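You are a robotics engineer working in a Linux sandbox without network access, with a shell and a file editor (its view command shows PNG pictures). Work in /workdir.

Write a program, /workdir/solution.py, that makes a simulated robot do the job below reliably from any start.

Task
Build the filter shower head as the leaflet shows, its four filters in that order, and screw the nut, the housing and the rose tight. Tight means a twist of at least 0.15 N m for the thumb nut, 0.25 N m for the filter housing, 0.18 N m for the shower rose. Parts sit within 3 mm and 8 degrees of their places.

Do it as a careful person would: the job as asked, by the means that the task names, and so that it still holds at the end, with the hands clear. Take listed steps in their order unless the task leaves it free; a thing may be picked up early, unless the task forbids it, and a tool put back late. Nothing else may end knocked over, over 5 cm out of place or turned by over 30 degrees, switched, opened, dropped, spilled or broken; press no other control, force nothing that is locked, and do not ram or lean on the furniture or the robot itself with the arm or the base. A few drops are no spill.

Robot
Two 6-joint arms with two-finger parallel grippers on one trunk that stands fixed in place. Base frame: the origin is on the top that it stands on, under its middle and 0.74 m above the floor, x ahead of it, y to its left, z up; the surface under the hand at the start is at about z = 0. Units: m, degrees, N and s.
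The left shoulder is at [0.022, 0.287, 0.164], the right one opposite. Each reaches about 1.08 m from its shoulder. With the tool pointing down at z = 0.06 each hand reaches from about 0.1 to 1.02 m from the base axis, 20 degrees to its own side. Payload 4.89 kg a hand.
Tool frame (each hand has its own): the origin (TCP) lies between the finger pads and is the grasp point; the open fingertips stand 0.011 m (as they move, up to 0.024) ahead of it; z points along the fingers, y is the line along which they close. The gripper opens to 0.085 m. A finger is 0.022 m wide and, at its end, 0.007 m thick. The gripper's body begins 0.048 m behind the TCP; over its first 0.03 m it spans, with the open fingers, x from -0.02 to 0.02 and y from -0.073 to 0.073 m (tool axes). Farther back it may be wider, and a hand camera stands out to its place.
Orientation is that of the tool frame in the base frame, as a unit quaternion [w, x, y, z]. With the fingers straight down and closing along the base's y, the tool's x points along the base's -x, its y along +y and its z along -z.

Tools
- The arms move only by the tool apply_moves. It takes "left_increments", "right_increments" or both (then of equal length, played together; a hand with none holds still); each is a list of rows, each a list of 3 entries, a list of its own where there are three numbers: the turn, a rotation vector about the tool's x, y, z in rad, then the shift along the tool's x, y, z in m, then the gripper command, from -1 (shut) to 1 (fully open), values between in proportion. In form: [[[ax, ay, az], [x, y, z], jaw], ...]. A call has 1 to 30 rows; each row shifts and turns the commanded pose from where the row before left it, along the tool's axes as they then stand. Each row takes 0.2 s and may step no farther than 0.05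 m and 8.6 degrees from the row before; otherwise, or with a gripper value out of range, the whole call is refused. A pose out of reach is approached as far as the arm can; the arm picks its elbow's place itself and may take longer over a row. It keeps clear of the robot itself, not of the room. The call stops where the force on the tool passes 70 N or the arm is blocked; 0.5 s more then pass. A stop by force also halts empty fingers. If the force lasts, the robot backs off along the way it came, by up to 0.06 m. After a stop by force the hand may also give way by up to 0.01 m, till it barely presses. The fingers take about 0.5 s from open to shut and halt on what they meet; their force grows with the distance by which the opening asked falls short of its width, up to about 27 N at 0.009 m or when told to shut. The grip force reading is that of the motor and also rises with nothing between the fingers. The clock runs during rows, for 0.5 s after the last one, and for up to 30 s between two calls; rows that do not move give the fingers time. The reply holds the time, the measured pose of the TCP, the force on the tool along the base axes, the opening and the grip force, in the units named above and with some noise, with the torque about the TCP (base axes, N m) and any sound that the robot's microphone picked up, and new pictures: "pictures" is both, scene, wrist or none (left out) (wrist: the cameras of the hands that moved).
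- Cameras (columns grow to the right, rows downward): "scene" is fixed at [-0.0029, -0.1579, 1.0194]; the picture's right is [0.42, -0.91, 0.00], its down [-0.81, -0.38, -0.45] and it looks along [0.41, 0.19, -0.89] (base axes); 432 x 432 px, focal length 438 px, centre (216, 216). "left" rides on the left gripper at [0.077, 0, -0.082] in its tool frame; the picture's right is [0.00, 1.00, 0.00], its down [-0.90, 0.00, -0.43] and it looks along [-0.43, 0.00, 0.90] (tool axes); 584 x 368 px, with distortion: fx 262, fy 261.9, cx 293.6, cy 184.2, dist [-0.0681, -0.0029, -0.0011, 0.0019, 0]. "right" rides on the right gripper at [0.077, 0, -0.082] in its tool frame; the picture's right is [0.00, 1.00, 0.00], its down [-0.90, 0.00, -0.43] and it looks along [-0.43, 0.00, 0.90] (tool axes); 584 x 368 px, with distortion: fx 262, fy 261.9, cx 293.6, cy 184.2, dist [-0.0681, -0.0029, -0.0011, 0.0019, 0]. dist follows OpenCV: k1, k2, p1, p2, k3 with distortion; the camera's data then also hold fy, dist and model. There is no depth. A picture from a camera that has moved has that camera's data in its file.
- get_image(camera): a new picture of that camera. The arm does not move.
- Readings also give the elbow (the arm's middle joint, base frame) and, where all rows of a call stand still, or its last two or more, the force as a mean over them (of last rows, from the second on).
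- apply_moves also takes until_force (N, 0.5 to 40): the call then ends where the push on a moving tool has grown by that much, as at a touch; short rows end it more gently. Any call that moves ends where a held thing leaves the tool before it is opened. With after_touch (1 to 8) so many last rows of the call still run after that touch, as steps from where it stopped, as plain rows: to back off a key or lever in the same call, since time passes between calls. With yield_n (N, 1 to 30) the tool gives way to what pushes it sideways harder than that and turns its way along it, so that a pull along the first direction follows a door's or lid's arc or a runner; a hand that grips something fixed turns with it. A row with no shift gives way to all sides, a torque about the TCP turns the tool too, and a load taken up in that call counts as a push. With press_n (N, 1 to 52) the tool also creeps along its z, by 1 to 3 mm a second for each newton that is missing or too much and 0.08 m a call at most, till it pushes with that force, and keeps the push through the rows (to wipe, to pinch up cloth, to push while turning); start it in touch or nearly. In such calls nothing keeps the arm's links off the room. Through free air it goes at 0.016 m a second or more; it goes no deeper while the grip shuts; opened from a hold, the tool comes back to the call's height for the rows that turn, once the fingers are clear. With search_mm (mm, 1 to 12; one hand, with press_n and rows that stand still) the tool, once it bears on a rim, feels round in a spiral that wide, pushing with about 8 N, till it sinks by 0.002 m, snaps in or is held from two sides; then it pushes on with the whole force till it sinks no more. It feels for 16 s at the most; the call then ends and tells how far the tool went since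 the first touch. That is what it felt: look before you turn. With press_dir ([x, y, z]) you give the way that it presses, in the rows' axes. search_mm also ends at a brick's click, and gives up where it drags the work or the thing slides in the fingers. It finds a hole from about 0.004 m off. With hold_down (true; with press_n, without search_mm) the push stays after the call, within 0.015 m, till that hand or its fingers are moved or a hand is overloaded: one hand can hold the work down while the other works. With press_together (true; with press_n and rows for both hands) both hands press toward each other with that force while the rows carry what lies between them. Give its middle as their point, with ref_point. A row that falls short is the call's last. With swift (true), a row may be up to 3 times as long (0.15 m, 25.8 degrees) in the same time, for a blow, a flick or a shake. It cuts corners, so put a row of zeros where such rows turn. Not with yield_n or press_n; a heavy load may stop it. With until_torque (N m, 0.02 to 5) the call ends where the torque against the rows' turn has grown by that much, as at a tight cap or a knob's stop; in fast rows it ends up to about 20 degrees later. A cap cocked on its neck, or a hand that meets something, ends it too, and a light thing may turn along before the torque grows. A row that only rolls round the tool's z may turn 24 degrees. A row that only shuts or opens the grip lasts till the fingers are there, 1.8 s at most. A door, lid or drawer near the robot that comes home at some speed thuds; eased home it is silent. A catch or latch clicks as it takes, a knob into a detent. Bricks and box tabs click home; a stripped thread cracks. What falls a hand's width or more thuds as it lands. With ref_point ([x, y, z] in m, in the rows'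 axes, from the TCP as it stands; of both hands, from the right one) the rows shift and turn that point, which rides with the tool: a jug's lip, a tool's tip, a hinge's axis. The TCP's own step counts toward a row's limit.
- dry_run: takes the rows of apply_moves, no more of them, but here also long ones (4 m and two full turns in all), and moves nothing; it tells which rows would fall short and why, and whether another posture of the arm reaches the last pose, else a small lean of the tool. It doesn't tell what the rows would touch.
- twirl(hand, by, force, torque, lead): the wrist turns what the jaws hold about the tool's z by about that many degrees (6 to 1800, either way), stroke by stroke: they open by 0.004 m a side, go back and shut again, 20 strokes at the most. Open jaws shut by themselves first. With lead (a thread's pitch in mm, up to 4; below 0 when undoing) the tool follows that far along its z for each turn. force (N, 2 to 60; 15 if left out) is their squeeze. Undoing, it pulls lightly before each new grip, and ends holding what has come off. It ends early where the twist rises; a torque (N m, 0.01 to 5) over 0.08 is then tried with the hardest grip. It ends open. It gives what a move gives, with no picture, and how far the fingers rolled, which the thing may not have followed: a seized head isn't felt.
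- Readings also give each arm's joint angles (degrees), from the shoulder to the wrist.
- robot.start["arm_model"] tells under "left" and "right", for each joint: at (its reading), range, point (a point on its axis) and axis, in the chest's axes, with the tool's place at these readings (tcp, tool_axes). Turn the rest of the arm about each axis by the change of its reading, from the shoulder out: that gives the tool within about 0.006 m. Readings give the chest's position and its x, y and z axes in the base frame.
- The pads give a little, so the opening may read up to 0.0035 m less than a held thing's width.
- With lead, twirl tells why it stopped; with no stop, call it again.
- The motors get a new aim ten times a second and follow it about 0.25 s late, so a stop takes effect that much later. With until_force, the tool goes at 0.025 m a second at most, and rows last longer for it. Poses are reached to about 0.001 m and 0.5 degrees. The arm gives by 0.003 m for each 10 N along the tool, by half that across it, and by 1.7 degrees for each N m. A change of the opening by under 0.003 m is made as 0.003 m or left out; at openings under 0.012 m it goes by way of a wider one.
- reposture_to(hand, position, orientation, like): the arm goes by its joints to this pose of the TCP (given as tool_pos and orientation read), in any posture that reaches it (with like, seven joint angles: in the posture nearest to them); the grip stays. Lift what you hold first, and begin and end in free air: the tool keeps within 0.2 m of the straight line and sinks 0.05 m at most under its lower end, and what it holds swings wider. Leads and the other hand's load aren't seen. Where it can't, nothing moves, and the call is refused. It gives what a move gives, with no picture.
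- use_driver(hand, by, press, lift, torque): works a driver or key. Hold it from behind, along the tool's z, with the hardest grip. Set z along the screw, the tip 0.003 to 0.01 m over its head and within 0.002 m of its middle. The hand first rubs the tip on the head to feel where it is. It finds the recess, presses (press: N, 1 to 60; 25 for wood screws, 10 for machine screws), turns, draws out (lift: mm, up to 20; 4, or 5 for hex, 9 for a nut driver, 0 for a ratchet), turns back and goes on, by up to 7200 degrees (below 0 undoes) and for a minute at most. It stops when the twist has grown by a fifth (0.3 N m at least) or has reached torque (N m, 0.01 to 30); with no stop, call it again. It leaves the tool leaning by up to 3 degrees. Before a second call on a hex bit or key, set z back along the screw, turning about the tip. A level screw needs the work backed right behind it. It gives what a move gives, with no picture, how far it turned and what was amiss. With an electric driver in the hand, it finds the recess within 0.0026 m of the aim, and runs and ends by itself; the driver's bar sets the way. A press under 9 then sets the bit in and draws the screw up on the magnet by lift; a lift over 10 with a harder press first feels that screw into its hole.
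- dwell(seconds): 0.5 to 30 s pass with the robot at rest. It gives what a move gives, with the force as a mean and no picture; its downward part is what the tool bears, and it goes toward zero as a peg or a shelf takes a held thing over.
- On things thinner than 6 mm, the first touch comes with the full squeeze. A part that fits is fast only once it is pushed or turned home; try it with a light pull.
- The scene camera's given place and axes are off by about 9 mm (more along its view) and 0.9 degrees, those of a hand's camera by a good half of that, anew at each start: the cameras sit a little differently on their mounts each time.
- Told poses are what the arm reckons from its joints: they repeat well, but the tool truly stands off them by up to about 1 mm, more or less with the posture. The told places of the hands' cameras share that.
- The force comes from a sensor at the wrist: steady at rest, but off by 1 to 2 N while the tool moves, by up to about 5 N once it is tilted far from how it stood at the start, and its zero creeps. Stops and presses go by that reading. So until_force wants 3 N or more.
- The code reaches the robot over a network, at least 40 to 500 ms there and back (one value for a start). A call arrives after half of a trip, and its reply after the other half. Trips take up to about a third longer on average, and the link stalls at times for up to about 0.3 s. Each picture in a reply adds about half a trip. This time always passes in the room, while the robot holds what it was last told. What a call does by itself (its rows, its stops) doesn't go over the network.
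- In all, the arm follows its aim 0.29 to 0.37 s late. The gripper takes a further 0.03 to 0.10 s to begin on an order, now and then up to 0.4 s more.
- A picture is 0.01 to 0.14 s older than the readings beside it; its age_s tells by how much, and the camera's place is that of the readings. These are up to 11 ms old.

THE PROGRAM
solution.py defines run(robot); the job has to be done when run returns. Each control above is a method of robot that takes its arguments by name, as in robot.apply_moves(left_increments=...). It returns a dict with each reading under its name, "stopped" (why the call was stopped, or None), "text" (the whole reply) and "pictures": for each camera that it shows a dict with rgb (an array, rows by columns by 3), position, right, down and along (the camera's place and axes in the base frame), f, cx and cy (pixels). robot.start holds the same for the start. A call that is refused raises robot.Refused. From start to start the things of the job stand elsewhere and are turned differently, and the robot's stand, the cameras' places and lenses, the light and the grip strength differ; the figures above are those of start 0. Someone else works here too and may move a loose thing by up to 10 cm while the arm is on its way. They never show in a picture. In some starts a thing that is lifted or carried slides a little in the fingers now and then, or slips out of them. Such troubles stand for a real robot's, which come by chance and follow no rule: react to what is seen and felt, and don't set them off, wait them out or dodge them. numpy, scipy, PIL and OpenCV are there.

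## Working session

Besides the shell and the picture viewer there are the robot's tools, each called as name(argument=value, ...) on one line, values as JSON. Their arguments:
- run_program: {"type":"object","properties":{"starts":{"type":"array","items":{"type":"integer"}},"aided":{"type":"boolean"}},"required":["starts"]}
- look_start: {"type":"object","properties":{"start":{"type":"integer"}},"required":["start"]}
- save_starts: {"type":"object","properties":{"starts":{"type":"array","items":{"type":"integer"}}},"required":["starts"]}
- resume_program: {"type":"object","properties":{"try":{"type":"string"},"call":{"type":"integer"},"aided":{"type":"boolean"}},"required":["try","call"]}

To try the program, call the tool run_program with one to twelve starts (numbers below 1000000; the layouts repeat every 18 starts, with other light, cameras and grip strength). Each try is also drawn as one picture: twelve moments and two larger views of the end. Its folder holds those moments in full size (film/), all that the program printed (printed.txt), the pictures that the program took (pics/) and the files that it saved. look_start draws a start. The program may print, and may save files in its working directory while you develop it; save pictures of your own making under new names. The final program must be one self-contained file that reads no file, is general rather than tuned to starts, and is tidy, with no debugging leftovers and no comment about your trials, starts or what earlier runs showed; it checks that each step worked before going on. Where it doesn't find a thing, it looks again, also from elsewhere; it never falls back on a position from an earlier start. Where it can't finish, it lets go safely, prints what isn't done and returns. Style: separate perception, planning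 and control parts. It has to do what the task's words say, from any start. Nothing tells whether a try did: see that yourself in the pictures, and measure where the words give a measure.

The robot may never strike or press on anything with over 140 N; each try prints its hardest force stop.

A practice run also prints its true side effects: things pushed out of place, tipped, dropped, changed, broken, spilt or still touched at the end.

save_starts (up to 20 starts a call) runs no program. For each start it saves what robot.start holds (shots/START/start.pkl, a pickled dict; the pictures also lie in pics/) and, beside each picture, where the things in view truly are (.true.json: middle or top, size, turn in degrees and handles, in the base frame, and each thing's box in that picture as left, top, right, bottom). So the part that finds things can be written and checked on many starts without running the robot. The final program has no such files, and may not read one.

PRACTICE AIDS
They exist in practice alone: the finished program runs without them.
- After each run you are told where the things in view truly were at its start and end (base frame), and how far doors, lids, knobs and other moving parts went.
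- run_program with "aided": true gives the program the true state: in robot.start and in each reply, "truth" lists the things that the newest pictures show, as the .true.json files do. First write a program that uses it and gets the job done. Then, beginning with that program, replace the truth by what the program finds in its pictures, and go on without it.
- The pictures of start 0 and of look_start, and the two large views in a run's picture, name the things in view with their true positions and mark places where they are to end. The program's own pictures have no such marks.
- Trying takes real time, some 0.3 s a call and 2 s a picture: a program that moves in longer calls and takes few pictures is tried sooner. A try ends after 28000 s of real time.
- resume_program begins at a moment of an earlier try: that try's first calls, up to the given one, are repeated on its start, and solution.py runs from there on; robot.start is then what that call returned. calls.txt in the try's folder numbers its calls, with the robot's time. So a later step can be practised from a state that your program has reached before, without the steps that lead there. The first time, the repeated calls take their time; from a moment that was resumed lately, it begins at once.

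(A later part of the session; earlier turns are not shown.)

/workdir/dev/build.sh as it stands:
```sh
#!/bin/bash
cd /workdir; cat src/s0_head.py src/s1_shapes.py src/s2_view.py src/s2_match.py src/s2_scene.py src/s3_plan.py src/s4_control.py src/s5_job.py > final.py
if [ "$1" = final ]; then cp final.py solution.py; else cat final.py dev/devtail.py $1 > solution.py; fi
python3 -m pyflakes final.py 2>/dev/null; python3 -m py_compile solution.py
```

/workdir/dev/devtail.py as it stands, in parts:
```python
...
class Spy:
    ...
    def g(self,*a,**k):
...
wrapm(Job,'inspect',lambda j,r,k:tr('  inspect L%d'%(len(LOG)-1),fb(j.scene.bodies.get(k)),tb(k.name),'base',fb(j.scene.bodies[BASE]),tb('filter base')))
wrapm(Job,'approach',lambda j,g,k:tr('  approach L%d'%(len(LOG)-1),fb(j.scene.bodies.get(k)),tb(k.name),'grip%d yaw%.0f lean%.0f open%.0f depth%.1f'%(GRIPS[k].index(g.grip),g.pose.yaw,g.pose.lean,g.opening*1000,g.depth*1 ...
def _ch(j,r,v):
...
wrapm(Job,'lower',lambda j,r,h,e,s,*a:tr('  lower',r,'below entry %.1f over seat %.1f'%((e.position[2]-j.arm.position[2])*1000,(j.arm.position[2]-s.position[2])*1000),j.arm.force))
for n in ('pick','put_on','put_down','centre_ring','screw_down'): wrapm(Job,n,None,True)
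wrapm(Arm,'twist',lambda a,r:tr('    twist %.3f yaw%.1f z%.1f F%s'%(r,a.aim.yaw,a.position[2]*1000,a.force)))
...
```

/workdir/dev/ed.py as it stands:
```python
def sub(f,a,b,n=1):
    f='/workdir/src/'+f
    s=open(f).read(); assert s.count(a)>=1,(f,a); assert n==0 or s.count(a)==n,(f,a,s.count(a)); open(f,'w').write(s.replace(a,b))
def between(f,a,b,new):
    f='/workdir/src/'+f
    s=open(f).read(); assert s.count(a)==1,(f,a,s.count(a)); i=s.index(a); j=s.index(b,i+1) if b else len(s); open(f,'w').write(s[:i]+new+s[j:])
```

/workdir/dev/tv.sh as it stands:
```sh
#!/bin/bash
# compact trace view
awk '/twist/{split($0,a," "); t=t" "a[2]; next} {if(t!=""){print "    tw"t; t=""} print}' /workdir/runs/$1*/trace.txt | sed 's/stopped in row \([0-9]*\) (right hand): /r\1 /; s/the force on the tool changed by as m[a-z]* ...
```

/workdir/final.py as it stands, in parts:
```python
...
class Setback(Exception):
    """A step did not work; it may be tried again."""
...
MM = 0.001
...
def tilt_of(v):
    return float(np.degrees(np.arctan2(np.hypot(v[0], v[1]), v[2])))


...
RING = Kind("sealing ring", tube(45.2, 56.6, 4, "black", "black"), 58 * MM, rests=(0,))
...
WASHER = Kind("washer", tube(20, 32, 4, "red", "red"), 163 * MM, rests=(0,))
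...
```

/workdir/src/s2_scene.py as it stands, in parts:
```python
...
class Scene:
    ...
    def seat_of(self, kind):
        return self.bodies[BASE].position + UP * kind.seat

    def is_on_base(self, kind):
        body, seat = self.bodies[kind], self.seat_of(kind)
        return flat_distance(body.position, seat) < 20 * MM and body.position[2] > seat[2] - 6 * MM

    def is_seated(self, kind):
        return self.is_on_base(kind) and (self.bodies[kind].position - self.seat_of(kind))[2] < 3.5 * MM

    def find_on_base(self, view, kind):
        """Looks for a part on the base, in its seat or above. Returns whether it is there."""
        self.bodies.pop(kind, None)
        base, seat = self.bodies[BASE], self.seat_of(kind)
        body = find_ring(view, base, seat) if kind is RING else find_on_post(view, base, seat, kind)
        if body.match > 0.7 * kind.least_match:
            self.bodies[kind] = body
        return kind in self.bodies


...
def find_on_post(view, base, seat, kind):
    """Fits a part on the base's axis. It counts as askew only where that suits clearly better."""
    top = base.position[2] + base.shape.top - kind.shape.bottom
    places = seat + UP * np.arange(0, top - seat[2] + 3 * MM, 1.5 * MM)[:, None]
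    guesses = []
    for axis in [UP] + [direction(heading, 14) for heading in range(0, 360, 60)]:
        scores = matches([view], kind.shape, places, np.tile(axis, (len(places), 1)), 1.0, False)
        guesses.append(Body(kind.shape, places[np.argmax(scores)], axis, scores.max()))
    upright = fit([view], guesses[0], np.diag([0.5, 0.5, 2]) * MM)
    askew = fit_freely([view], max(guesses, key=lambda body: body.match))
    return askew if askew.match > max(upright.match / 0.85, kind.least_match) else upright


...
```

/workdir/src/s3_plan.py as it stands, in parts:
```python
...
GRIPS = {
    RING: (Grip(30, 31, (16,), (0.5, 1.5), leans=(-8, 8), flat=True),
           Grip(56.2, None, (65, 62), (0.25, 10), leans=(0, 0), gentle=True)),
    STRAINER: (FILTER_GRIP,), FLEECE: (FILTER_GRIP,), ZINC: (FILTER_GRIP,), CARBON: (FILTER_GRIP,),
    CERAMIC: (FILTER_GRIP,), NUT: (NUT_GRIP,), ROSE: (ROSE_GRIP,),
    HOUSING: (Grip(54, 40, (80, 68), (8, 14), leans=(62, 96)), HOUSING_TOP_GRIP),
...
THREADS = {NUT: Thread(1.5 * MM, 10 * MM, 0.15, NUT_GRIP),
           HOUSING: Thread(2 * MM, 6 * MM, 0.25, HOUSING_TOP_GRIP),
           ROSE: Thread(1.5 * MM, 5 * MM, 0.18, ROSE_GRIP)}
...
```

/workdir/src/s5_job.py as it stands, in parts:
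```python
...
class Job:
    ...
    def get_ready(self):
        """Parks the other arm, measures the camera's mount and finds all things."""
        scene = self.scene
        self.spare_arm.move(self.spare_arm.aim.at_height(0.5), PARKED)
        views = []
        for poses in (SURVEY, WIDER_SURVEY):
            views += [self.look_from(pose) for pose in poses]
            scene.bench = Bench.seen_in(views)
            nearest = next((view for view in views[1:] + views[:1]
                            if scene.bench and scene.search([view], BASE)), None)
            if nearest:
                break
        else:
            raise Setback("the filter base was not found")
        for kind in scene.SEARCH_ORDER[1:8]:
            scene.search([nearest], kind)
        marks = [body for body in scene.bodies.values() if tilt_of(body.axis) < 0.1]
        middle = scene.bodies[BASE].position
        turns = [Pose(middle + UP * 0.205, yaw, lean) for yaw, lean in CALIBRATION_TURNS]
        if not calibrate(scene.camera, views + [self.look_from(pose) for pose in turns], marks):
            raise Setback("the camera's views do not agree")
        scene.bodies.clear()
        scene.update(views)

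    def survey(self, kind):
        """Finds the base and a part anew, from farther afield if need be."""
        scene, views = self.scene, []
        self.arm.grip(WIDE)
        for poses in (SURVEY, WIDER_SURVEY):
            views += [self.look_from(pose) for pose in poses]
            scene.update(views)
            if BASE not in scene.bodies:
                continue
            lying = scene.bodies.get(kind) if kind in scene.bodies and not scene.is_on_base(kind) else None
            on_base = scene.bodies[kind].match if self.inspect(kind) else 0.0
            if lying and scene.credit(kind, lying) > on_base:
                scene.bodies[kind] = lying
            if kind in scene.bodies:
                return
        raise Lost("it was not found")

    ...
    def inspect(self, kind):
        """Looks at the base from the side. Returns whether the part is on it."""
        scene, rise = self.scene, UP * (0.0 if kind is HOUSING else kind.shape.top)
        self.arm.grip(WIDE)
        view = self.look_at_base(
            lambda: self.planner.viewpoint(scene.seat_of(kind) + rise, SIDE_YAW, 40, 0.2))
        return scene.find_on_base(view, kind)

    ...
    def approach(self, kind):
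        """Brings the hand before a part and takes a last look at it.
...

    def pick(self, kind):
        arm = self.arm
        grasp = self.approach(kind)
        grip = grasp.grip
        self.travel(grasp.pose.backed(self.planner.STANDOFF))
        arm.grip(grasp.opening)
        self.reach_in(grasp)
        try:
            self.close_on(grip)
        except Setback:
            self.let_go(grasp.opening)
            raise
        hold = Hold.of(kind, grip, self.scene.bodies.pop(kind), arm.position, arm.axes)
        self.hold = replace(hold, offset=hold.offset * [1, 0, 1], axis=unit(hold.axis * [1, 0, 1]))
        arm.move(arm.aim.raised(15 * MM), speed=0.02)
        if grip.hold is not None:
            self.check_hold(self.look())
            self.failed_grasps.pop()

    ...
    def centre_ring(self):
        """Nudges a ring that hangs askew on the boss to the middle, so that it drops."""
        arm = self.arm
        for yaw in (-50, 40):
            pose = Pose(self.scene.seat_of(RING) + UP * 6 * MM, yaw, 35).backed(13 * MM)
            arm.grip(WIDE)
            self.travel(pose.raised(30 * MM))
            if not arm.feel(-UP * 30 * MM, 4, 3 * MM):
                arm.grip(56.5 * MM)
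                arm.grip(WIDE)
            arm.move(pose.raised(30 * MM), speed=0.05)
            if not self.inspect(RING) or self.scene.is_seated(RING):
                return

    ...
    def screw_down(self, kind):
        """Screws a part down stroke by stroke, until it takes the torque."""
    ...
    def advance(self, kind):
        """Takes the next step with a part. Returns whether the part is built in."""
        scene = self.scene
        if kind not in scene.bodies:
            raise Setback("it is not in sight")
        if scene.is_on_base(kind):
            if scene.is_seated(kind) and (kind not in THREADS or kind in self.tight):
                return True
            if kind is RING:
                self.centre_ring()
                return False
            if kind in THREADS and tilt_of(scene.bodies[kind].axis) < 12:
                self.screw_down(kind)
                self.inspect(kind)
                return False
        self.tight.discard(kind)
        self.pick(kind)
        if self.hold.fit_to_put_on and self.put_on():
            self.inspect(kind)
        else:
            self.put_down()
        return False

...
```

```bash
cd /workdir && python3 - <<'E'
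exec(open('dev/ed.py').read())
between('s5_job.py','''        scene = self.scene
        if kind not in scene.bodies:
            raise Setback("it is not in sight")''','        self.tight.discard(kind)','''        scene = self.scene
        nudge = {RING: self.centre_ring, WASHER: self.press_washer}.get(kind)
        if nudge and scene.is_on_base(kind) and not scene.is_seated(kind):
            nudge()
        if kind not in scene.bodies:
            raise Setback("it is not in sight")
        if scene.is_seated(kind) and (kind not in THREADS or kind in self.tight):
            return True
        if scene.is_on_base(kind) and kind is RING:
            return False
        if scene.is_on_base(kind) and kind in THREADS and scene.is_upright(kind):
            self.screw_down(kind)
            self.inspect(kind)
            return False
''')
sub('s5_job.py','''            if not self.inspect(RING) or self.scene.is_seated(RING):''','''            if not self.inspect(RING) or self.scene.is_seated(RING):''')
sub('s5_job.py','''            lying = scene.bodies.get(kind) if kind in scene.bodies and not scene.is_on_base(kind) else None''','''            lying = None if scene.is_on_base(kind) else scene.bodies.get(kind)''')
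between('s2_scene.py','    def is_on_base(self','    def find_on_base','''    def is_on_base(self, kind):
        if kind not in self.bodies:
            return False
        offset = self.bodies[kind].position - self.seat_of(kind)
        return np.hypot(*offset[:2]) < 20 * MM and offset[2] > -6 * MM

    def is_upright(self, kind):
        axis = self.bodies[kind].axis
        return tilt_of(np.abs(axis) if kind.two_sided else axis) < 12

    def is_seated(self, kind):
        return (self.is_on_base(kind) and self.is_upright(kind)
                and self.bodies[kind].position[2] < self.seat_of(kind)[2] + 3.5 * MM)

''')
E
dev/build.sh
```

```text
(no output)
```

run_program(starts=[291,296,297,301,298,299], aided=true)

```text
start 291: the program ran to its end; ended at 1161 s after 547 calls; force stops 0; side effects: none; picture: runs/040_start291/film.png
truly, at the start (base frame, m): sealing ring middle [0.295, 0.08, 0.023], turned -90.0 degrees; strainer middle [0.479, -0.092, 0.016], turned 161.0 degrees; fleece filter middle [0.446, 0.242, 0.02], turned 155.0 degrees; zinc filter middle [0.491, 0.076, 0.02], turned 71.0 degrees; carbon filter middle [0.354, 0.231, 0.02], turned -169.0 degrees; ceramic filter middle [0.381, 0.167, 0.02], turned -60.0 degrees; washer middle [0.295, -0.275, 0.023], turned -90.0 degrees; thumb nut middle [0.344, -0.355, 0.018], turned 94.0 degrees; filter housing middle [0.402, -0.192, 0.039], turned -153.0 degrees; shower rose middle [0.428, -0.418, 0.023], turned -66.0 degrees; shower head leaflet middle [0.632, -0.054, 0.133], turned -89.0 degrees; filter base middle [0.325, -0.06, 0.088], turned -90.0 degrees; shower parts board middle [0.375, -0.06, 0.012], turned -90.0 degrees
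truly, at the end (base frame, m): sealing ring middle [0.324, -0.06, 0.07], turned -115.0 degrees; strainer middle [0.325, -0.059, 0.084], turned -171.0 degrees; fleece filter middle [0.325, -0.06, 0.096], turned 128.0 degrees; zinc filter middle [0.325, -0.06, 0.112], turned 44.0 degrees; carbon filter middle [0.325, -0.06, 0.128], turned 164.0 degrees; ceramic filter middle [0.325, -0.06, 0.144], turned -85.0 degrees; washer middle [0.325, -0.06, 0.175], turned -116.0 degrees; filter housing middle [0.325, -0.06, 0.129], turned -79.0 degrees; shower rose middle [0.325, -0.06, 0.198], turned -116.0 degrees; filter base middle [0.325, -0.06, 0.088], turned -96.0 degrees; shower parts board middle [0.375, -0.06, 0.012], turned -90.0 degrees; shower head leaflet middle [0.632, -0.054, 0.133], turned -89.0 degrees
strainer: the fingers did not close on it
The shower head is built and tight.
calls 547 pics 74 t1161 cpu79

start 296: the program ran to its end; ended at 1056 s after 499 calls; force stops 0; side effects: none; picture: runs/040_start296/film.png
truly, at the start (base frame, m): sealing ring middle [0.295, 0.08, 0.023], turned -90.0 degrees; strainer middle [0.461, -0.076, 0.016], turned -53.0 degrees; fleece filter middle [0.424, 0.228, 0.02], turned 162.0 degrees; zinc filter middle [0.459, 0.105, 0.02], turned -171.0 degrees; carbon filter middle [0.314, 0.151, 0.02], turned 125.0 degrees; ceramic filter middle [0.51, 0.217, 0.018], turned -163.0 degrees; washer middle [0.295, -0.275, 0.023], turned -90.0 degrees; thumb nut middle [0.481, -0.342, 0.018], turned -96.0 degrees; filter housing middle [0.455, -0.186, 0.039], turned -178.0 degrees; shower rose middle [0.376, -0.394, 0.033], turned -64.0 degrees; shower head leaflet middle [0.641, -0.109, 0.133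], turned -88.0 degrees; shower parts board middle [0.375, -0.06, 0.012], turned -90.0 degrees; filter base middle [0.325, -0.06, 0.088], turned -90.0 degrees
truly, at the end (base frame, m): sealing ring middle [0.326, -0.065, 0.07], turned -111.0 degrees; strainer middle [0.326, -0.065, 0.084], turned -120.0 degrees; fleece filter middle [0.325, -0.066, 0.096], turned 136.0 degrees; zinc filter middle [0.326, -0.065, 0.112], turned 163.0 degrees; carbon filter middle [0.326, -0.066, 0.128], turned 76.0 degrees; ceramic filter middle [0.326, -0.066, 0.144], turned 157.0 degrees; washer middle [0.326, -0.065, 0.175], turned -110.0 degrees; thumb nut middle [0.326, -0.065, 0.157], turned -126.0 degrees; filter housing middle [0.326, -0.065, 0.129], turned -106.0 degrees; shower rose middle [0.326, -0.065, 0.198], turned -93.0 degrees; filter base middle [0.326, -0.065, 0.088], turned -93.0 degrees; shower head leaflet middle [0.641, -0.109, 0.133], turned -88.0 degrees; shower parts board middle [0.375, -0.061, 0.012], turned -90.0 degrees
The shower head is built and tight.
calls 499 pics 66 t1056 cpu65

start 297: the program ran to its end; ended at 1142 s after 552 calls; force stops 0; side effects: none; picture: runs/040_start297/film.png
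truly, at the start (base frame, m): sealing ring middle [0.245, 0.08, 0.023], turned -90.0 degrees; strainer middle [0.308, 0.15, 0.016], turned 123.0 degrees; fleece filter middle [0.467, 0.235, 0.015], turned 158.0 degrees; zinc filter middle [0.309, -0.205, 0.02], turned 25.0 degrees; carbon filter middle [0.358, 0.249, 0.02], turned -13.0 degrees; ceramic filter middle [0.41, 0.165, 0.02], turned -90.0 degrees; washer middle [0.245, -0.275, 0.023], turned -90.0 degrees; thumb nut middle [0.244, -0.164, 0.018], turned -113.0 degrees; filter housing middle [0.394, -0.177, 0.039], turned 15.0 degrees; shower rose middle [0.393, -0.311, 0.033], turned 83.0 degrees; shower head leaflet middle [0.597, -0.124, 0.133], turned -91.0 degrees; shower parts board middle [0.325, -0.06, 0.012], turned -90.0 degrees; filter base middle [0.275, -0.06, 0.088], turned -90.0 degrees
truly, at the end (base frame, m): sealing ring middle [0.276, -0.067, 0.07], turned -127.0 degrees; strainer middle [0.275, -0.067, 0.084], turned 93.0 degrees; fleece filter middle [0.275, -0.067, 0.096], turned 118.0 degrees; zinc filter middle [0.276, -0.067, 0.112], turned -28.0 degrees; carbon filter middle [0.275, -0.067, 0.128], turned -45.0 degrees; ceramic filter middle [0.276, -0.068, 0.144], turned -121.0 degrees; washer middle [0.275, -0.068, 0.175], turned -119.0 degrees; thumb nut middle [0.275, -0.068, 0.157], turned -153.0 degrees; filter housing middle [0.275, -0.068, 0.129], turned -111.0 degrees; shower rose middle [0.275, -0.068, 0.198], turned 46.0 degrees; shower head leaflet middle [0.597, -0.124, 0.133], turned -91.0 degrees; filter base middle [0.275, -0.068, 0.088], turned -102.0 degrees; shower parts board middle [0.325, -0.06, 0.012], turned -90.0 degrees
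strainer: it left the fingers
The shower head is built and tight.
calls 552 pics 74 t1142 cpu75

start 301: the program ran to its end; ended at 1502 s after 618 calls; force stops 0; side effects: none; picture: runs/040_start301/film.png
truly, at the start (base frame, m): sealing ring middle [0.245, 0.08, 0.023], turned -90.0 degrees; strainer middle [0.394, -0.069, 0.016], turned -56.0 degrees; fleece filter middle [0.461, 0.248, 0.018], turned 145.0 degrees; zinc filter middle [0.402, 0.004, 0.02], turned 84.0 degrees; carbon filter middle [0.296, 0.185, 0.02], turned -4.0 degrees; ceramic filter middle [0.379, 0.165, 0.02], turned 22.0 degrees; washer middle [0.245, -0.275, 0.023], turned -90.0 degrees; thumb nut middle [0.272, -0.175, 0.018], turned 167.0 degrees; filter housing middle [0.434, -0.25, 0.039], turned -175.0 degrees; shower rose middle [0.318, -0.394, 0.033], turned 115.0 degrees; shower head leaflet middle [0.595, -0.053, 0.133], turned -91.0 degrees
truly, at the end (base frame, m): sealing ring middle [0.277, -0.066, 0.07], turned -125.0 degrees; strainer middle [0.276, -0.066, 0.084], turned -132.0 degrees; fleece filter middle [0.277, -0.067, 0.096], turned 100.0 degrees; zinc filter middle [0.276, -0.066, 0.112], turned 48.0 degrees; carbon filter middle [0.276, -0.066, 0.128], turned -41.0 degrees; ceramic filter middle [0.276, -0.066, 0.144], turned -18.0 degrees; washer middle [0.277, -0.066, 0.175], turned -111.0 degrees; thumb nut middle [0.276, -0.066, 0.157], turned 121.0 degrees; filter housing middle [0.276, -0.066, 0.129], turned -52.0 degrees; shower rose middle [0.276, -0.066, 0.198], turned 87.0 degrees; shower head leaflet middle [0.595, -0.053, 0.133], turned -91.0 degrees; filter base middle [0.276, -0.066, 0.088], turned -106.0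 degrees; shower parts board middle [0.325, -0.061, 0.012], turned -90.0 degrees
The shower head is built and tight.
calls 618 pics 86 t1502 cpu130

start 298: the program ran to its end; ended at 1151 s after 507 calls; force stops 0; side effects: none; picture: runs/040_start298/film.png
truly, at the start (base frame, m): sealing ring middle [0.245, 0.13, 0.023], turned -90.0 degrees; strainer middle [0.37, 0.123, 0.016], turned -176.0 degrees; fleece filter middle [0.276, 0.199, 0.02], turned -137.0 degrees; zinc filter middle [0.37, 0.058, 0.02], turned -88.0 degrees; carbon filter middle [0.392, 0.296, 0.02], turned 80.0 degrees; ceramic filter middle [0.448, 0.216, 0.02], turned -67.0 degrees; thumb nut middle [0.282, -0.29, 0.018], turned 72.0 degrees; filter housing middle [0.447, -0.009, 0.039], turned -179.0 degrees; shower rose middle [0.383, -0.284, 0.033], turned -27.0 degrees; shower head leaflet middle [0.598, -0.027, 0.133], turned -89.0 degrees; shower parts board middle [0.325, -0.01, 0.012], turned -90.0 degrees; filter base middle [0.275, -0.01, 0.088], turned -90.0 degrees
truly, at the end (base frame, m): sealing ring middle [0.274, -0.012, 0.07], turned -112.0 degrees; strainer middle [0.274, -0.012, 0.084], turned -172.0 degrees; fleece filter middle [0.274, -0.012, 0.096], turned -160.0 degrees; zinc filter middle [0.274, -0.012, 0.112], turned -109.0 degrees; carbon filter middle [0.274, -0.012, 0.128], turned 57.0 degrees; ceramic filter middle [0.274, -0.011, 0.144], turned -91.0 degrees; washer middle [0.274, -0.012, 0.175], turned -111.0 degrees; thumb nut middle [0.274, -0.012, 0.157], turned 40.0 degrees; filter housing middle [0.274, -0.012, 0.129], turned -102.0 degrees; shower rose middle [0.274, -0.012, 0.198], turned -55.0 degrees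; shower head leaflet middle [0.598, -0.027, 0.133], turned -89.0 degrees; filter base middle [0.274, -0.012, 0.088], turned -92.0 degrees; shower parts board middle [0.325, -0.01, 0.012], turned -90.0 degrees
The shower head is built and tight.
calls 507 pics 66 t1151 cpu63

start 299: the program ran to its end; ended at 1120 s after 501 calls; force stops 0; side effects: none; picture: runs/040_start299/film.png
truly, at the start (base frame, m): sealing ring middle [0.295, 0.08, 0.023], turned -90.0 degrees; strainer middle [0.364, -0.17, 0.016], turned 33.0 degrees; fleece filter middle [0.42, 0.171, 0.02], turned 76.0 degrees; zinc filter middle [0.489, -0.087, 0.02], turned -137.0 degrees; carbon filter middle [0.305, 0.207, 0.02], turned 66.0 degrees; ceramic filter middle [0.503, 0.196, 0.02], turned -59.0 degrees; washer middle [0.295, -0.275, 0.023], turned -90.0 degrees; thumb nut middle [0.473, -0.371, 0.018], turned 88.0 degrees; filter housing middle [0.447, 0.026, 0.039], turned -72.0 degrees; shower rose middle [0.399, -0.352, 0.033], turned 4.0 degrees; shower head leaflet middle [0.63, -0.067, 0.133], turned -90.0 degrees; shower parts board middle [0.375, -0.06, 0.012], turned -90.0 degrees; filter base middle [0.325, -0.06, 0.088], turned -90.0 degrees
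truly, at the end (base frame, m): sealing ring middle [0.325, -0.06, 0.07], turned -109.0 degrees; strainer middle [0.325, -0.061, 0.084], turned 13.0 degrees; fleece filter middle [0.325, -0.061, 0.096], turned 53.0 degrees; zinc filter middle [0.325, -0.061, 0.112], turned -169.0 degrees; carbon filter middle [0.325, -0.061, 0.128], turned 41.0 degrees; ceramic filter middle [0.325, -0.061, 0.144], turned -50.0 degrees; washer middle [0.325, -0.06, 0.175], turned -110.0 degrees; filter housing middle [0.325, -0.061, 0.129], turned -41.0 degrees; shower rose middle [0.325, -0.061, 0.198], turned -72.0 degrees; filter base middle [0.325, -0.061, 0.088], turned -92.0 degrees; shower parts board middle [0.375, -0.06, 0.012], turned -90.0 degrees; shower head leaflet middle [0.63, -0.067, 0.133], turned -90.0 degrees
The shower head is built and tight.
calls 501 pics 65 t1120 cpu61
```

```bash
cd /workdir; for s in 291 296 297 301 298 299; do echo "== $s"; dev/tv.sh 040_start$s 260 | grep -A0 -E '^    tw|tighten|screw_down|torque' | cut -c1-260 | sed 's/{.hardest.*//'; done
```

```text
== 291
screw_down #264 t566 thumb nut
    tw 0.000 -0.010 0.000 0.000 -0.010 0.020 -0.010 0.000
    stop#328 {'until_torque': 0.075} r4 torque [323.9 -61.2 177.9] [-1.5, -0.8, 0.6] [0.13, -0.12, -0.08]
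    tw 0.12 0.13 0.16 0.15 0.28 0.32
  tighten True slack 0.00
--
screw_down #371 t817 filter housing
    tw -0.010 0.020 0.010 0.000
    stop#409 {'until_torque': 0.125} r12 torque [324.5 -61.8 167.5] [-0.3, 0.0, 0.9] [0.06, -0.14, -0.37]
    tw 0.49 0.77
  tighten True slack 0.00
--
screw_down #504 t1069 shower rose
    tw 0.000 0.000 0.020 0.010
    stop#533 {'until_torque': 0.09} r13 torque [323.7 -59.5 212.1] [-1.1, 2.4, 0.1] [-0.14, -0.25, -0.06]
    tw 0.11 0.21 0.26 0.32 0.41 0.52
  tighten True slack 0.01
== 296
screw_down #246 t517 thumb nut
    tw 0.010 0.010 0.000 0.010 0.000 0.000 0.020 0.010
    stop#305 {'until_torque': 0.075} r3 torque [325.8 -62.3 179.5] [-2.6, -0.5, -0.8] [0.0, -0.25, -0.06]
    tw 0.10 0.10 0.10 0.08 0.13 0.14 0.14 0.17 0.21 0.22 0.27 0.29 0.35
  tighten True slack 0.01
--
screw_down #351 t758 filter housing
    tw 0.030 0.010 0.030 0.020
    stop#384 {'until_torque': 0.125} r13 torque [326.1 -64.6 170.3] [-3.1, 0.2, -0.7] [-0.05, -0.19, -0.34]
    tw 0.73
  tighten True slack 0.02
--
screw_down #456 t960 shower rose
    tw 0.030 0.020 0.020 0.020
    stop#488 {'until_torque': 0.09} r13 torque [326.2 -65.1 211.9] [-1.4, 0.1, -0.9] [-0.01, -0.17, -0.13]
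    tw 0.27 0.39 0.46
  tighten True slack 0.02
== 297
screw_down #288 t600 thumb nut
    tw 0.030 0.020 0.000 0.020 0.000 0.010 0.010 0.010
    stop#347 {'until_torque': 0.075} r3 torque [275.2 -63.3 178.6] [0.8, -1.4, 0.5] [0.03, 0.21, -0.04]
    tw 0.07 0.09 0.09 0.10 0.15 0.24 0.24 0.34 0.38
  tighten True slack 0.01
--
screw_down #392 t834 filter housing
    tw 0.020 0.010 0.000 0.010
    stop#426 {'until_torque': 0.125} r13 torque [275.2 -65.7 170.0] [-0.5, -1.6, 1.5] [0.21, 0.17, 0.06]
    tw 0.73
  tighten True slack 0.01
--
screw_down #502 t1047 shower rose
    tw 0.030 0.020 0.010 0.030
    stop#538 {'until_torque': 0.09} r13 torque [275.6 -69.6 212.4] [-3.7, -1.0, 0.9] [0.01, 0.08, -0.09]
    tw 0.21 0.29 0.26 0.39 0.47
  tighten True slack 0.03
== 301
screw_down #347 t854 thumb nut
    tw -0.030 -0.030 -0.010 -0.010 -0.010 -0.010 -0.010 -0.010
    stop#412 {'until_torque': 0.075} r4 torque [275.1 -62.3 177.4] [0.3, 0.0, 0.0] [-0.02, 0.12, -0.09]
    tw 0.06 0.07 0.04 0.07 0.07 0.06 0.08 0.10 0.16 0.15 0.25 0.22 0.25 0.33 0.36
  tighten True slack -0.01
--
screw_down #462 t1149 filter housing
    tw 0.000 -0.030 -0.010 -0.010
    stop#497 {'until_torque': 0.125} r14 torque [276.2 -64.7 169.6] [-0.5, 0.7, 0.3] [-0.07, 0.04, -0.52]
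    tw 0.56 0.84
  tighten True slack -0.01
--
screw_down #577 t1399 shower rose
    tw -0.020 0.000 -0.010 -0.010
    stop#606 {'until_torque': 0.09} r13 torque [276.9 -66.1 212.3] [-0.4, 0.8, 0.3] [-0.16, -0.09, -0.17]
    tw 0.21 0.32 0.43
  tighten True slack -0.01
== 298
screw_down #242 t552 thumb nut
    tw 0.020 0.010 0.010 0.020 0.010 0.010 0.020 0.010
    stop#305 {'until_torque': 0.075} r4 torque [274.9 -11.1 179.6] [-0.6, 0.1, -0.2] [-0.06, 0.04, -0.06]
    tw 0.11 0.13 0.16 0.16 0.20 0.24 0.28 0.30
  tighten True slack 0.01
--
screw_down #347 t815 filter housing
    tw 0.030 0.030 0.020 0.020
    stop#384 {'until_torque': 0.125} r13 torque [274.3 -12.0 171.2] [1.2, -0.2, 0.0] [0.0, 0.07, -0.15]
    tw 0.33 0.43 0.65
  tighten True slack 0.02
--
screw_down #463 t1047 shower rose
    tw 0.010 0.020 0.020 0.020
    stop#495 {'until_torque': 0.09} r13 torque [274.3 -12.2 211.9] [-0.6, 0.2, -0.5] [-0.1, 0.03, -0.11]
    tw 0.21 0.36 0.45
  tighten True slack 0.02
== 299
screw_down #243 t532 thumb nut
    tw -0.030 -0.030 -0.020 -0.020 0.000 -0.030 -0.050 -0.020
    stop#301 {'until_torque': 0.075} r4 torque [325.2 -60.9 177.2] [-0.7, -1.4, 0.7] [0.08, 0.0, -0.11]
    tw 0.07 0.08 0.10 0.15 0.11 0.21 0.18 0.14 0.14 0.10 0.05 0.01 0.11 0.22 0.25 0.27
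  tighten True slack -0.02
--
screw_down #352 t806 filter housing
    tw -0.020 -0.010 -0.010 -0.010
    stop#386 {'until_torque': 0.125} r13 torque [325.8 -62.2 169.5] [-1.9, -1.2, 1.7] [0.02, 0.02, -0.57]
    tw 0.52 0.76
  tighten True slack -0.01
--
screw_down #458 t1022 shower rose
    tw 0.000 -0.030 -0.010 0.010
    stop#488 {'until_torque': 0.09} r13 torque [324.7 -60.2 211.9] [0.1, -1.5, 0.7] [-0.06, -0.07, -0.13]
    tw 0.21 0.24 0.32 0.42 0.47
  tighten True slack 0.01
```

```bash
cd /workdir && dev/tv.sh 040_start301 200 | grep -v '^    tw' | sed -n '16,200p' | cut -c1-170
```

```text
  filter housing [435.3 -251.2 39.3] t90 m0.37 
pick #21 t55 sealing ring
  approach L11 [245.7 79.5 23.0] t0 m0.63 T[245.0 80.0 23.0] t0 grip1 yaw-56 lean0 open65 depth9.5
put_down #41 t129
    stop#43 {'until_force': 3} r8 touch [320.0 59.8 31.7] [0.3, 0.0, 0.7] [0.03, 0.04, 0.03]
pick #45 t140 sealing ring
  approach L13 [319.9 59.8 14.0] t0 m0.73 T[319.0 60.0 14.0] t0 grip0 yaw-11 lean0 open16 depth0.8
  hold L14 [0.4 -0.5 21.4] lean0.1 side-0.0 m0.30 T[0.4 -0.2 21.3] t0 w30.7 g0.0
put_on #61 t171
  hold L15 [0.1 -0.7 21.4] lean0.1 side0.0 m0.25 T[-0.1 -0.2 21.1] t0 w30.7 g0.2
  base [275.4 -60.8 12.0] t0 m0.59 T[275.0 -60.0 88.0] t0
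  lower True below entry 69.8 over seat 26.2 [-0.1  0.2  0.5]
  inspect L16 [276.4 -63.4 70.0] t0 m0.62 T[274.0 -60.0 70.0] t0 base [276.4 -61.9 12.0] t0 m0.41 T[275.0 -60.0 88.0] t0
pick #75 t204 strainer
  approach L18 [394.9 -69.9 16.0] t0 m0.57 T[394.0 -69.0 16.0] t0 grip0 yaw-11 lean0 open52 depth2.5
  hold L19 [0.6 -1.1 20.9] lean-0.1 side-0.0 m0.52 T[1.3 -0.2 20.5] t0 w38.9 g17.9
put_on #90 t241
  hold L20 [0.5 -0.8 20.9] lean-0.1 side-0.0 m0.42 T[1.6 0.2 20.6] t0 w38.9 g17.5
  base [275.3 -60.5 12.0] t0 m0.57 T[275.0 -60.0 88.0] t0
  lower True below entry 69.1 over seat 14.9 [-0.1 -0.1  0.1]
  inspect L21 [274.9 -56.8 88.0] t5 m0.36 T[275.0 -59.0 84.0] t0 base [276.1 -61.8 12.0] t0 m0.41 T[275.0 -60.0 88.0] t0
pick #103 t271 strainer
  approach L25 [276.0 -59.7 84.2] t1 m0.51 T[275.0 -59.0 84.0] t0 grip0 yaw-79 lean-25 open52 depth-1.0
  hold L26 [-2.0 0.5 22.2] lean-24.5 side0.0 m0.26 T[-0.9 0.3 22.6] t0 w40.0 g26.0
put_down #126 t340
pick #130 t350 strainer
  approach L28 [330.3 40.6 16.0] t0 m0.60 T[330.0 42.0 16.0] t0 grip0 yaw-11 lean0 open52 depth2.5
  hold L29 [-0.6 -1.2 20.1] lean0.1 side-0.0 m0.54 T[0.5 -0.7 19.6] t0 w39.6 g26.7
put_on #144 t384
  hold L30 [-0.4 -0.9 20.1] lean0.1 side-0.0 m0.41 T[1.1 0.0 19.7] t0 w39.6 g25.5
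  base [275.7 -60.6 12.0] t0 m0.53 T[275.0 -60.0 88.0] t0
  lower True below entry 70.4 over seat 13.6 [ 0.3 -0.2 -0.2]
  inspect L31 [275.1 -56.9 88.5] t3 m0.33 T[275.0 -60.0 84.0] t0 base [276.5 -62.2 12.0] t0 m0.38 T[275.0 -60.0 88.0] t0
pick #155 t411 strainer
  approach L36 [276.3 -61.0 83.6] t1 m0.47 T[275.0 -60.0 84.0] t0 grip0 yaw-56 lean-25 open52 depth-2.0
  hold L37 [-0.6 -0.0 25.9] lean-24.6 side-0.0 m0.28 T[1.8 -0.3 24.4] t0 w38.9 g20.0
put_down #180 t484
pick #184 t495 strainer
  approach L39 [308.4 51.3 16.0] t0 m0.60 T[308.0 52.0 16.0] t0 grip0 yaw-11 lean0 open52 depth2.5
  hold L40 [-0.8 -0.4 21.2] lean-0.0 side0.0 m0.53 T[0.7 0.1 21.5] t0 w40.0 g26.2
put_on #197 t527
  hold L41 [-1.1 -1.1 21.2] lean-0.0 side0.0 m0.41 T[0.8 -0.9 20.6] t0 w40.0 g25.9
  base [275.9 -60.6 12.0] t0 m0.55 T[275.0 -60.0 88.0] t0
  lower True below entry 68.9 over seat 15.1 [ 0.1 -0.4  0. ]
  inspect L42 [276.3 -60.5 83.9] t0 m0.35 T[275.0 -60.0 84.0] t0 base [276.2 -62.0 12.0] t0 m0.38 T[275.0 -60.0 88.0] t0
pick #212 t560 fleece filter
  approach L44 [462.1 247.1 16.6] t33 m0.72 T[461.0 248.0 18.0] t33 grip0 yaw-0 lean20 open52 depth6.0
  hold L45 [-0.6 -1.2 15.8] lean-13.0 side0.0 m0.57 T[1.3 -0.4 15.2] t33 w40.0 g28.2
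put_on #228 t594
  hold L46 [-1.0 -0.8 15.8] lean-13.0 side-0.0 m0.49 T[0.5 -0.2 15.2] t13 w40.0 g28.6
  base [275.9 -60.6 12.0] t0 m0.48 T[275.0 -60.0 88.0] t0
  lower True below entry 72.6 over seat 3.4 [ 0.1  0.3 -0.5]
  inspect L47 [277.0 -62.0 95.1] t0 m0.35 T[276.0 -60.0 96.0] t0 base [276.1 -62.1 12.0] t0 m0.42 T[275.0 -60.0 88.0] t0
pick #240 t626 zinc filter
  approach L49 [402.8 3.0 20.0] t0 m0.61 T[402.0 4.0 20.0] t0 grip0 yaw-11 lean0 open52 depth6.5
  hold L50 [-0.1 -1.0 16.0] lean0.4 side-0.0 m0.54 T[0.9 -0.1 16.1] t0 w39.6 g25.7
put_on #257 t659
  hold L51 [-0.2 -0.4 16.0] lean0.4 side-0.0 m0.50 T[0.7 -0.6 16.0] t1 w39.6 g25.7
  base [275.8 -60.3 12.0] t0 m0.47 T[275.0 -60.0 88.0] t0
  lower True below entry 57.8 over seat 2.2 [ 0.   0.  -0.3]
  inspect L52 [275.5 -61.6 110.7] t0 m0.43 T[274.0 -60.0 112.0] t0 base [276.0 -62.0 12.0] t0 m0.47 T[275.0 -60.0 88.0] t0
pick #269 t687 carbon filter
  approach L54 [296.7 184.1 20.0] t0 m0.64 T[296.0 185.0 20.0] t0 grip0 yaw-11 lean0 open52 depth6.5
  hold L55 [0.1 -0.5 17.3] lean0.1 side0.0 m0.54 T[0.8 -0.1 17.8] t0 w39.6 g24.9
put_on #285 t720
  hold L56 [-0.3 -0.3 17.3] lean0.1 side0.0 m0.50 T[0.8 -0.7 17.8] t0 w39.6 g25.6
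  base [275.6 -60.4 12.0] t0 m0.46 T[275.0 -60.0 88.0] t0
  lower True below entry 40.8 over seat 3.2 [-0.3  0.  -0.1]
  inspect L57 [275.5 -61.2 127.3] t0 m0.33 T[274.0 -60.0 128.0] t0 base [276.3 -62.1 12.0] t0 m0.40 T[275.0 -60.0 88.0] t0
pick #299 t750 ceramic filter
  approach L59 [379.9 164.2 20.0] t0 m0.66 T[379.0 165.0 20.0] t0 grip0 yaw-11 lean0 open52 depth6.5
  hold L60 [-0.3 -0.6 15.5] lean0.1 side0.0 m0.57 T[0.6 0.0 15.6] t0 w40.0 g29.8
put_on #313 t780
  hold L61 [-0.9 -0.4 15.5] lean0.1 side0.0 m0.54 T[1.0 -0.2 15.6] t0 w40.0 g28.8
  base [275.6 -60.5 12.0] t0 m0.50 T[275.0 -60.0 88.0] t0
  lower True below entry 26.5 over seat 1.5 [ 0.  -0.1  0.2]
  inspect L62 [275.6 -60.8 143.1] t0 m0.50 T[275.0 -59.0 144.0] t0 base [276.2 -62.0 12.0] t0 m0.39 T[275.0 -60.0 88.0] t0
pick #324 t805 thumb nut
  approach L64 [272.7 -176.0 17.5] t0 m0.64 T[272.0 -175.0 18.0] t0 grip0 yaw-11 lean0 open42 depth3.0
  hold L65 [0.2 -0.8 21.1] lean-0.2 side-0.0 m0.47 T[1.4 -0.0 21.6] t0 w28.3 g29.4
put_on #337 t833
  hold L66 [-0.1 -0.6 21.1] lean-0.2 side-0.0 m0.50 T[0.9 -0.9 21.4] t0 w28.3 g29.2
  base [275.6 -60.4 12.0] t0 m0.49 T[275.0 -60.0 88.0] t0
    stop#342 {'until_force': 3} r10 touch [275.7 -60.2 187.7] [1.5, -0.9, 1.0] [-0.1, 0.05, 0.0]
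  lower True below entry 2.9 over seat 9.1 [ 1.5 -0.9  1. ]
  inspect L67 [276.0 -61.8 165.8] t0 m0.60 T[275.0 -60.0 166.0] t0 base [275.7 -62.2 12.0] t0 m0.38 T[275.0 -60.0 88.0] t0
screw_down #347 t854 thumb nut
    stop#412 {'until_torque': 0.075} r4 torque [275.1 -62.3 177.4] [0.3, 0.0, 0.0] [-0.02, 0.12, -0.09]
  tighten True slack -0.01
  inspect L68 [277.0 -64.4 156.6] t0 m0.65 T[276.0 -63.0 157.0] t0 base [276.6 -64.7 12.0] t0 m0.36 T[276.0 -63.0 88.0] t0
pick #433 t1074 filter housing
  approach L70 [418.3 -247.2 39.3] t90 m0.30 T[417.0 -246.0 39.0] t90 grip0 yaw74 lean0 open80 depth14.0
  hold L71 [0.4 -0.5 6.9] lean90.3 side-0.0 m0.28 T[0.1 0.1 6.9] t90 w53.6 g29.8
put_on #450 t1110
  hold L72 [-1.8 -0.6 6.9] lean90.3 side0.0 m0.22 T[-0.4 -0.1 7.7] t90 w53.6 g29.8
  base [277.0 -63.4 12.0] t0 m0.47 T[276.0 -63.0 88.0] t0
    stop#457 {'until_force': 5} r4 touch [279.3 -69.0 136.7] [-1.9, -1.7, 1.8] [-0.18, -0.33, -0.1]
  lower True below entry 86.5 over seat 5.5 [-1.9 -1.7  1.8]
  inspect L73 [277.7 -64.7 134.7] t0 m0.41 T[276.0 -63.0 135.0] t0 base [276.5 -64.9 12.0] t0 m0.33 T[276.0 -63.0 88.0] t0
screw_down #462 t1149 filter housing
    stop#497 {'until_torque': 0.125} r14 torque [276.2 -64.7 169.6] [-0.5, 0.7, 0.3] [-0.07, 0.04, -0.52]
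  tighten True slack -0.01
  inspect L74 [278.3 -67.6 128.1] t0 m0.44 T[276.0 -65.0 129.0] t0 base [276.6 -66.6 12.0] t0 m0.32 T[276.0 -65.0 88.0] t0
pick #506 t1260 washer
  approach L76 [245.8 -276.2 23.0] t0 m0.76 T[245.0 -276.0 23.0] t0 grip0 yaw-11 lean0 open44 depth9.0
  hold L77 [-0.9 -1.5 19.4] lean0.0 side0.0 m0.30 T[-0.0 0.0 19.1] t0 w31.2 g13.2
put_on #534 t1310
  hold L78 [-1.4 -0.7 19.4] lean0.0 side0.0 m0.39 T[-0.4 -0.4 19.2] t0 w31.2 g13.0
  base [276.4 -65.5 12.0] t0 m0.40 T[276.0 -65.0 88.0] t0
  lower True below entry 11.4 over seat 2.6 [-0.1  0.7  0.2]
  inspect L79 [277.9 -66.1 173.1] t0 m0.33 T[276.0 -64.0 175.0] t0 base [277.4 -66.7 12.0] t0 m0.35 T[276.0 -65.0 88.0] t0
pick #548 t1339 shower rose
  approach L81 [319.1 -395.4 33.0] t0 m0.39 T[318.0 -394.0 33.0] t0 grip0 yaw-11 lean0 open75 depth19.0
  hold L82 [0.1 -0.5 13.1] lean0.1 side-0.0 m0.16 T[1.2 0.4 12.9] t0 w57.1 g29.6
put_on #564 t1373
  hold L83 [0.3 -0.2 13.1] lean0.1 side-0.0 m0.25 T[1.0 -0.2 13.6] t0 w57.1 g29.9
  base [276.7 -65.0 12.0] t0 m0.36 T[276.0 -65.0 88.0] t0
    stop#572 {'until_force': 3} r10 touch [277.4 -65.1 216.3] [-0.6, 1.0, -0.8] [-0.07, 0.0, 0.0]
  lower True below entry 4.8 over seat 5.2 [-0.6  1.  -0.8]
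  inspect L84 [276.7 -65.1 204.1] t0 m0.50 T[276.0 -65.0 203.0] t0 base [276.2 -65.9 12.0] t0 m0.38 T[276.0 -65.0 88.0] t0
screw_down #577 t1399 shower rose
    stop#606 {'until_torque': 0.09} r13 torque [276.9 -66.1 212.3] [-0.4, 0.8, 0.3] [-0.16, -0.09, -0.17]
  tighten True slack -0.01
  inspect L85 [277.3 -66.3 198.8] t0 m0.48 T[276.0 -66.0 198.0] t0 base [276.9 -67.3 12.0] t0 m0.34 T[276.0 -66.0 88.0] t0
```

```bash
cd /workdir && python3 - <<'E'
exec(open('dev/ed.py').read())
sub('s2_scene.py','''    return askew if askew.match > max(upright.match / 0.85, kind.least_match) else upright
''','''    clearly = tilt_of(askew.axis) > 8 and askew.match > max(upright.match / 0.85, kind.least_match)
    return askew if clearly else upright
''')
sub('s5_job.py','''    def pick(self, kind):
        arm = self.arm
        grasp = self.approach(kind)
        grip = grasp.grip
''','''    def pick(self, kind, grasp):
        arm, grip = self.arm, grasp.grip
''')
sub('s5_job.py','''        self.tight.discard(kind)
        self.pick(kind)
''','''        self.tight.discard(kind)
        grasp = self.approach(kind)
        if scene.is_seated(kind):
            return False
        self.pick(kind, grasp)
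''')
s=open('dev/devtail.py').read()
s=s.replace("'grip%d yaw%.0f lean%.0f open%.0f depth%.1f'%(GRIPS[k].index(g.grip),g.pose.yaw,g.pose.lean,g.opening*1000,g.depth*1000)))","'grip%d yaw%.0f lean%.0f open%.0f depth%.1f'%(GRIPS[k].index(g.grip),g.pose.yaw,g.pose.lean,g.opening*1000,g.depth*1000)),True)")
s=s.replace("for n in ('pick','put_on',","for n in ('pick','put_on',")
open('dev/devtail.py','w').write(s)
E
cat > dev/odd.sh <<'E'
#!/bin/bash
# counts of steps per start, to spot the runs that needed extra ones
for r in /workdir/runs/$1*; do echo "$(basename $r) pick$(grep -c '^pick' $r/trace.txt) down$(grep -c '^put_down' $r/trace.txt) survey$(grep -c '^survey' $r/trace.txt) screw$(grep -c '^screw_down' $r/trace.txt) ring$(grep -c '^centre_ring' $r/trace.txt) press$(grep -c '^press_w' $r/trace.txt) search$(grep -c 'search_mm' $r/trace.txt) $(grep -o "hardest press[^}]*" $r/trace.txt | tail -1 | grep -o '[0-9]* N') | $(grep -v '^calls' $r/printed.txt | tr '\n' ';' | cut -c1-200)"; done
E
chmod +x dev/odd.sh; dev/odd.sh 040; dev/build.sh
```

```text
040_start291 pick13 down2 survey1 screw3 ring0 press0 search1  | strainer: the fingers did not close on it;The shower head is built and tight.;
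040_start296 pick11 down1 survey0 screw3 ring0 press0 search0  | The shower head is built and tight.;
040_start297 pick13 down2 survey1 screw3 ring0 press0 search2  | strainer: it left the fingers;The shower head is built and tight.;
040_start298 pick11 down1 survey0 screw3 ring0 press0 search0  | The shower head is built and tight.;
040_start299 pick11 down1 survey0 screw3 ring0 press0 search1  | The shower head is built and tight.;
040_start301 pick15 down3 survey0 screw3 ring0 press0 search0  | The shower head is built and tight.;
```

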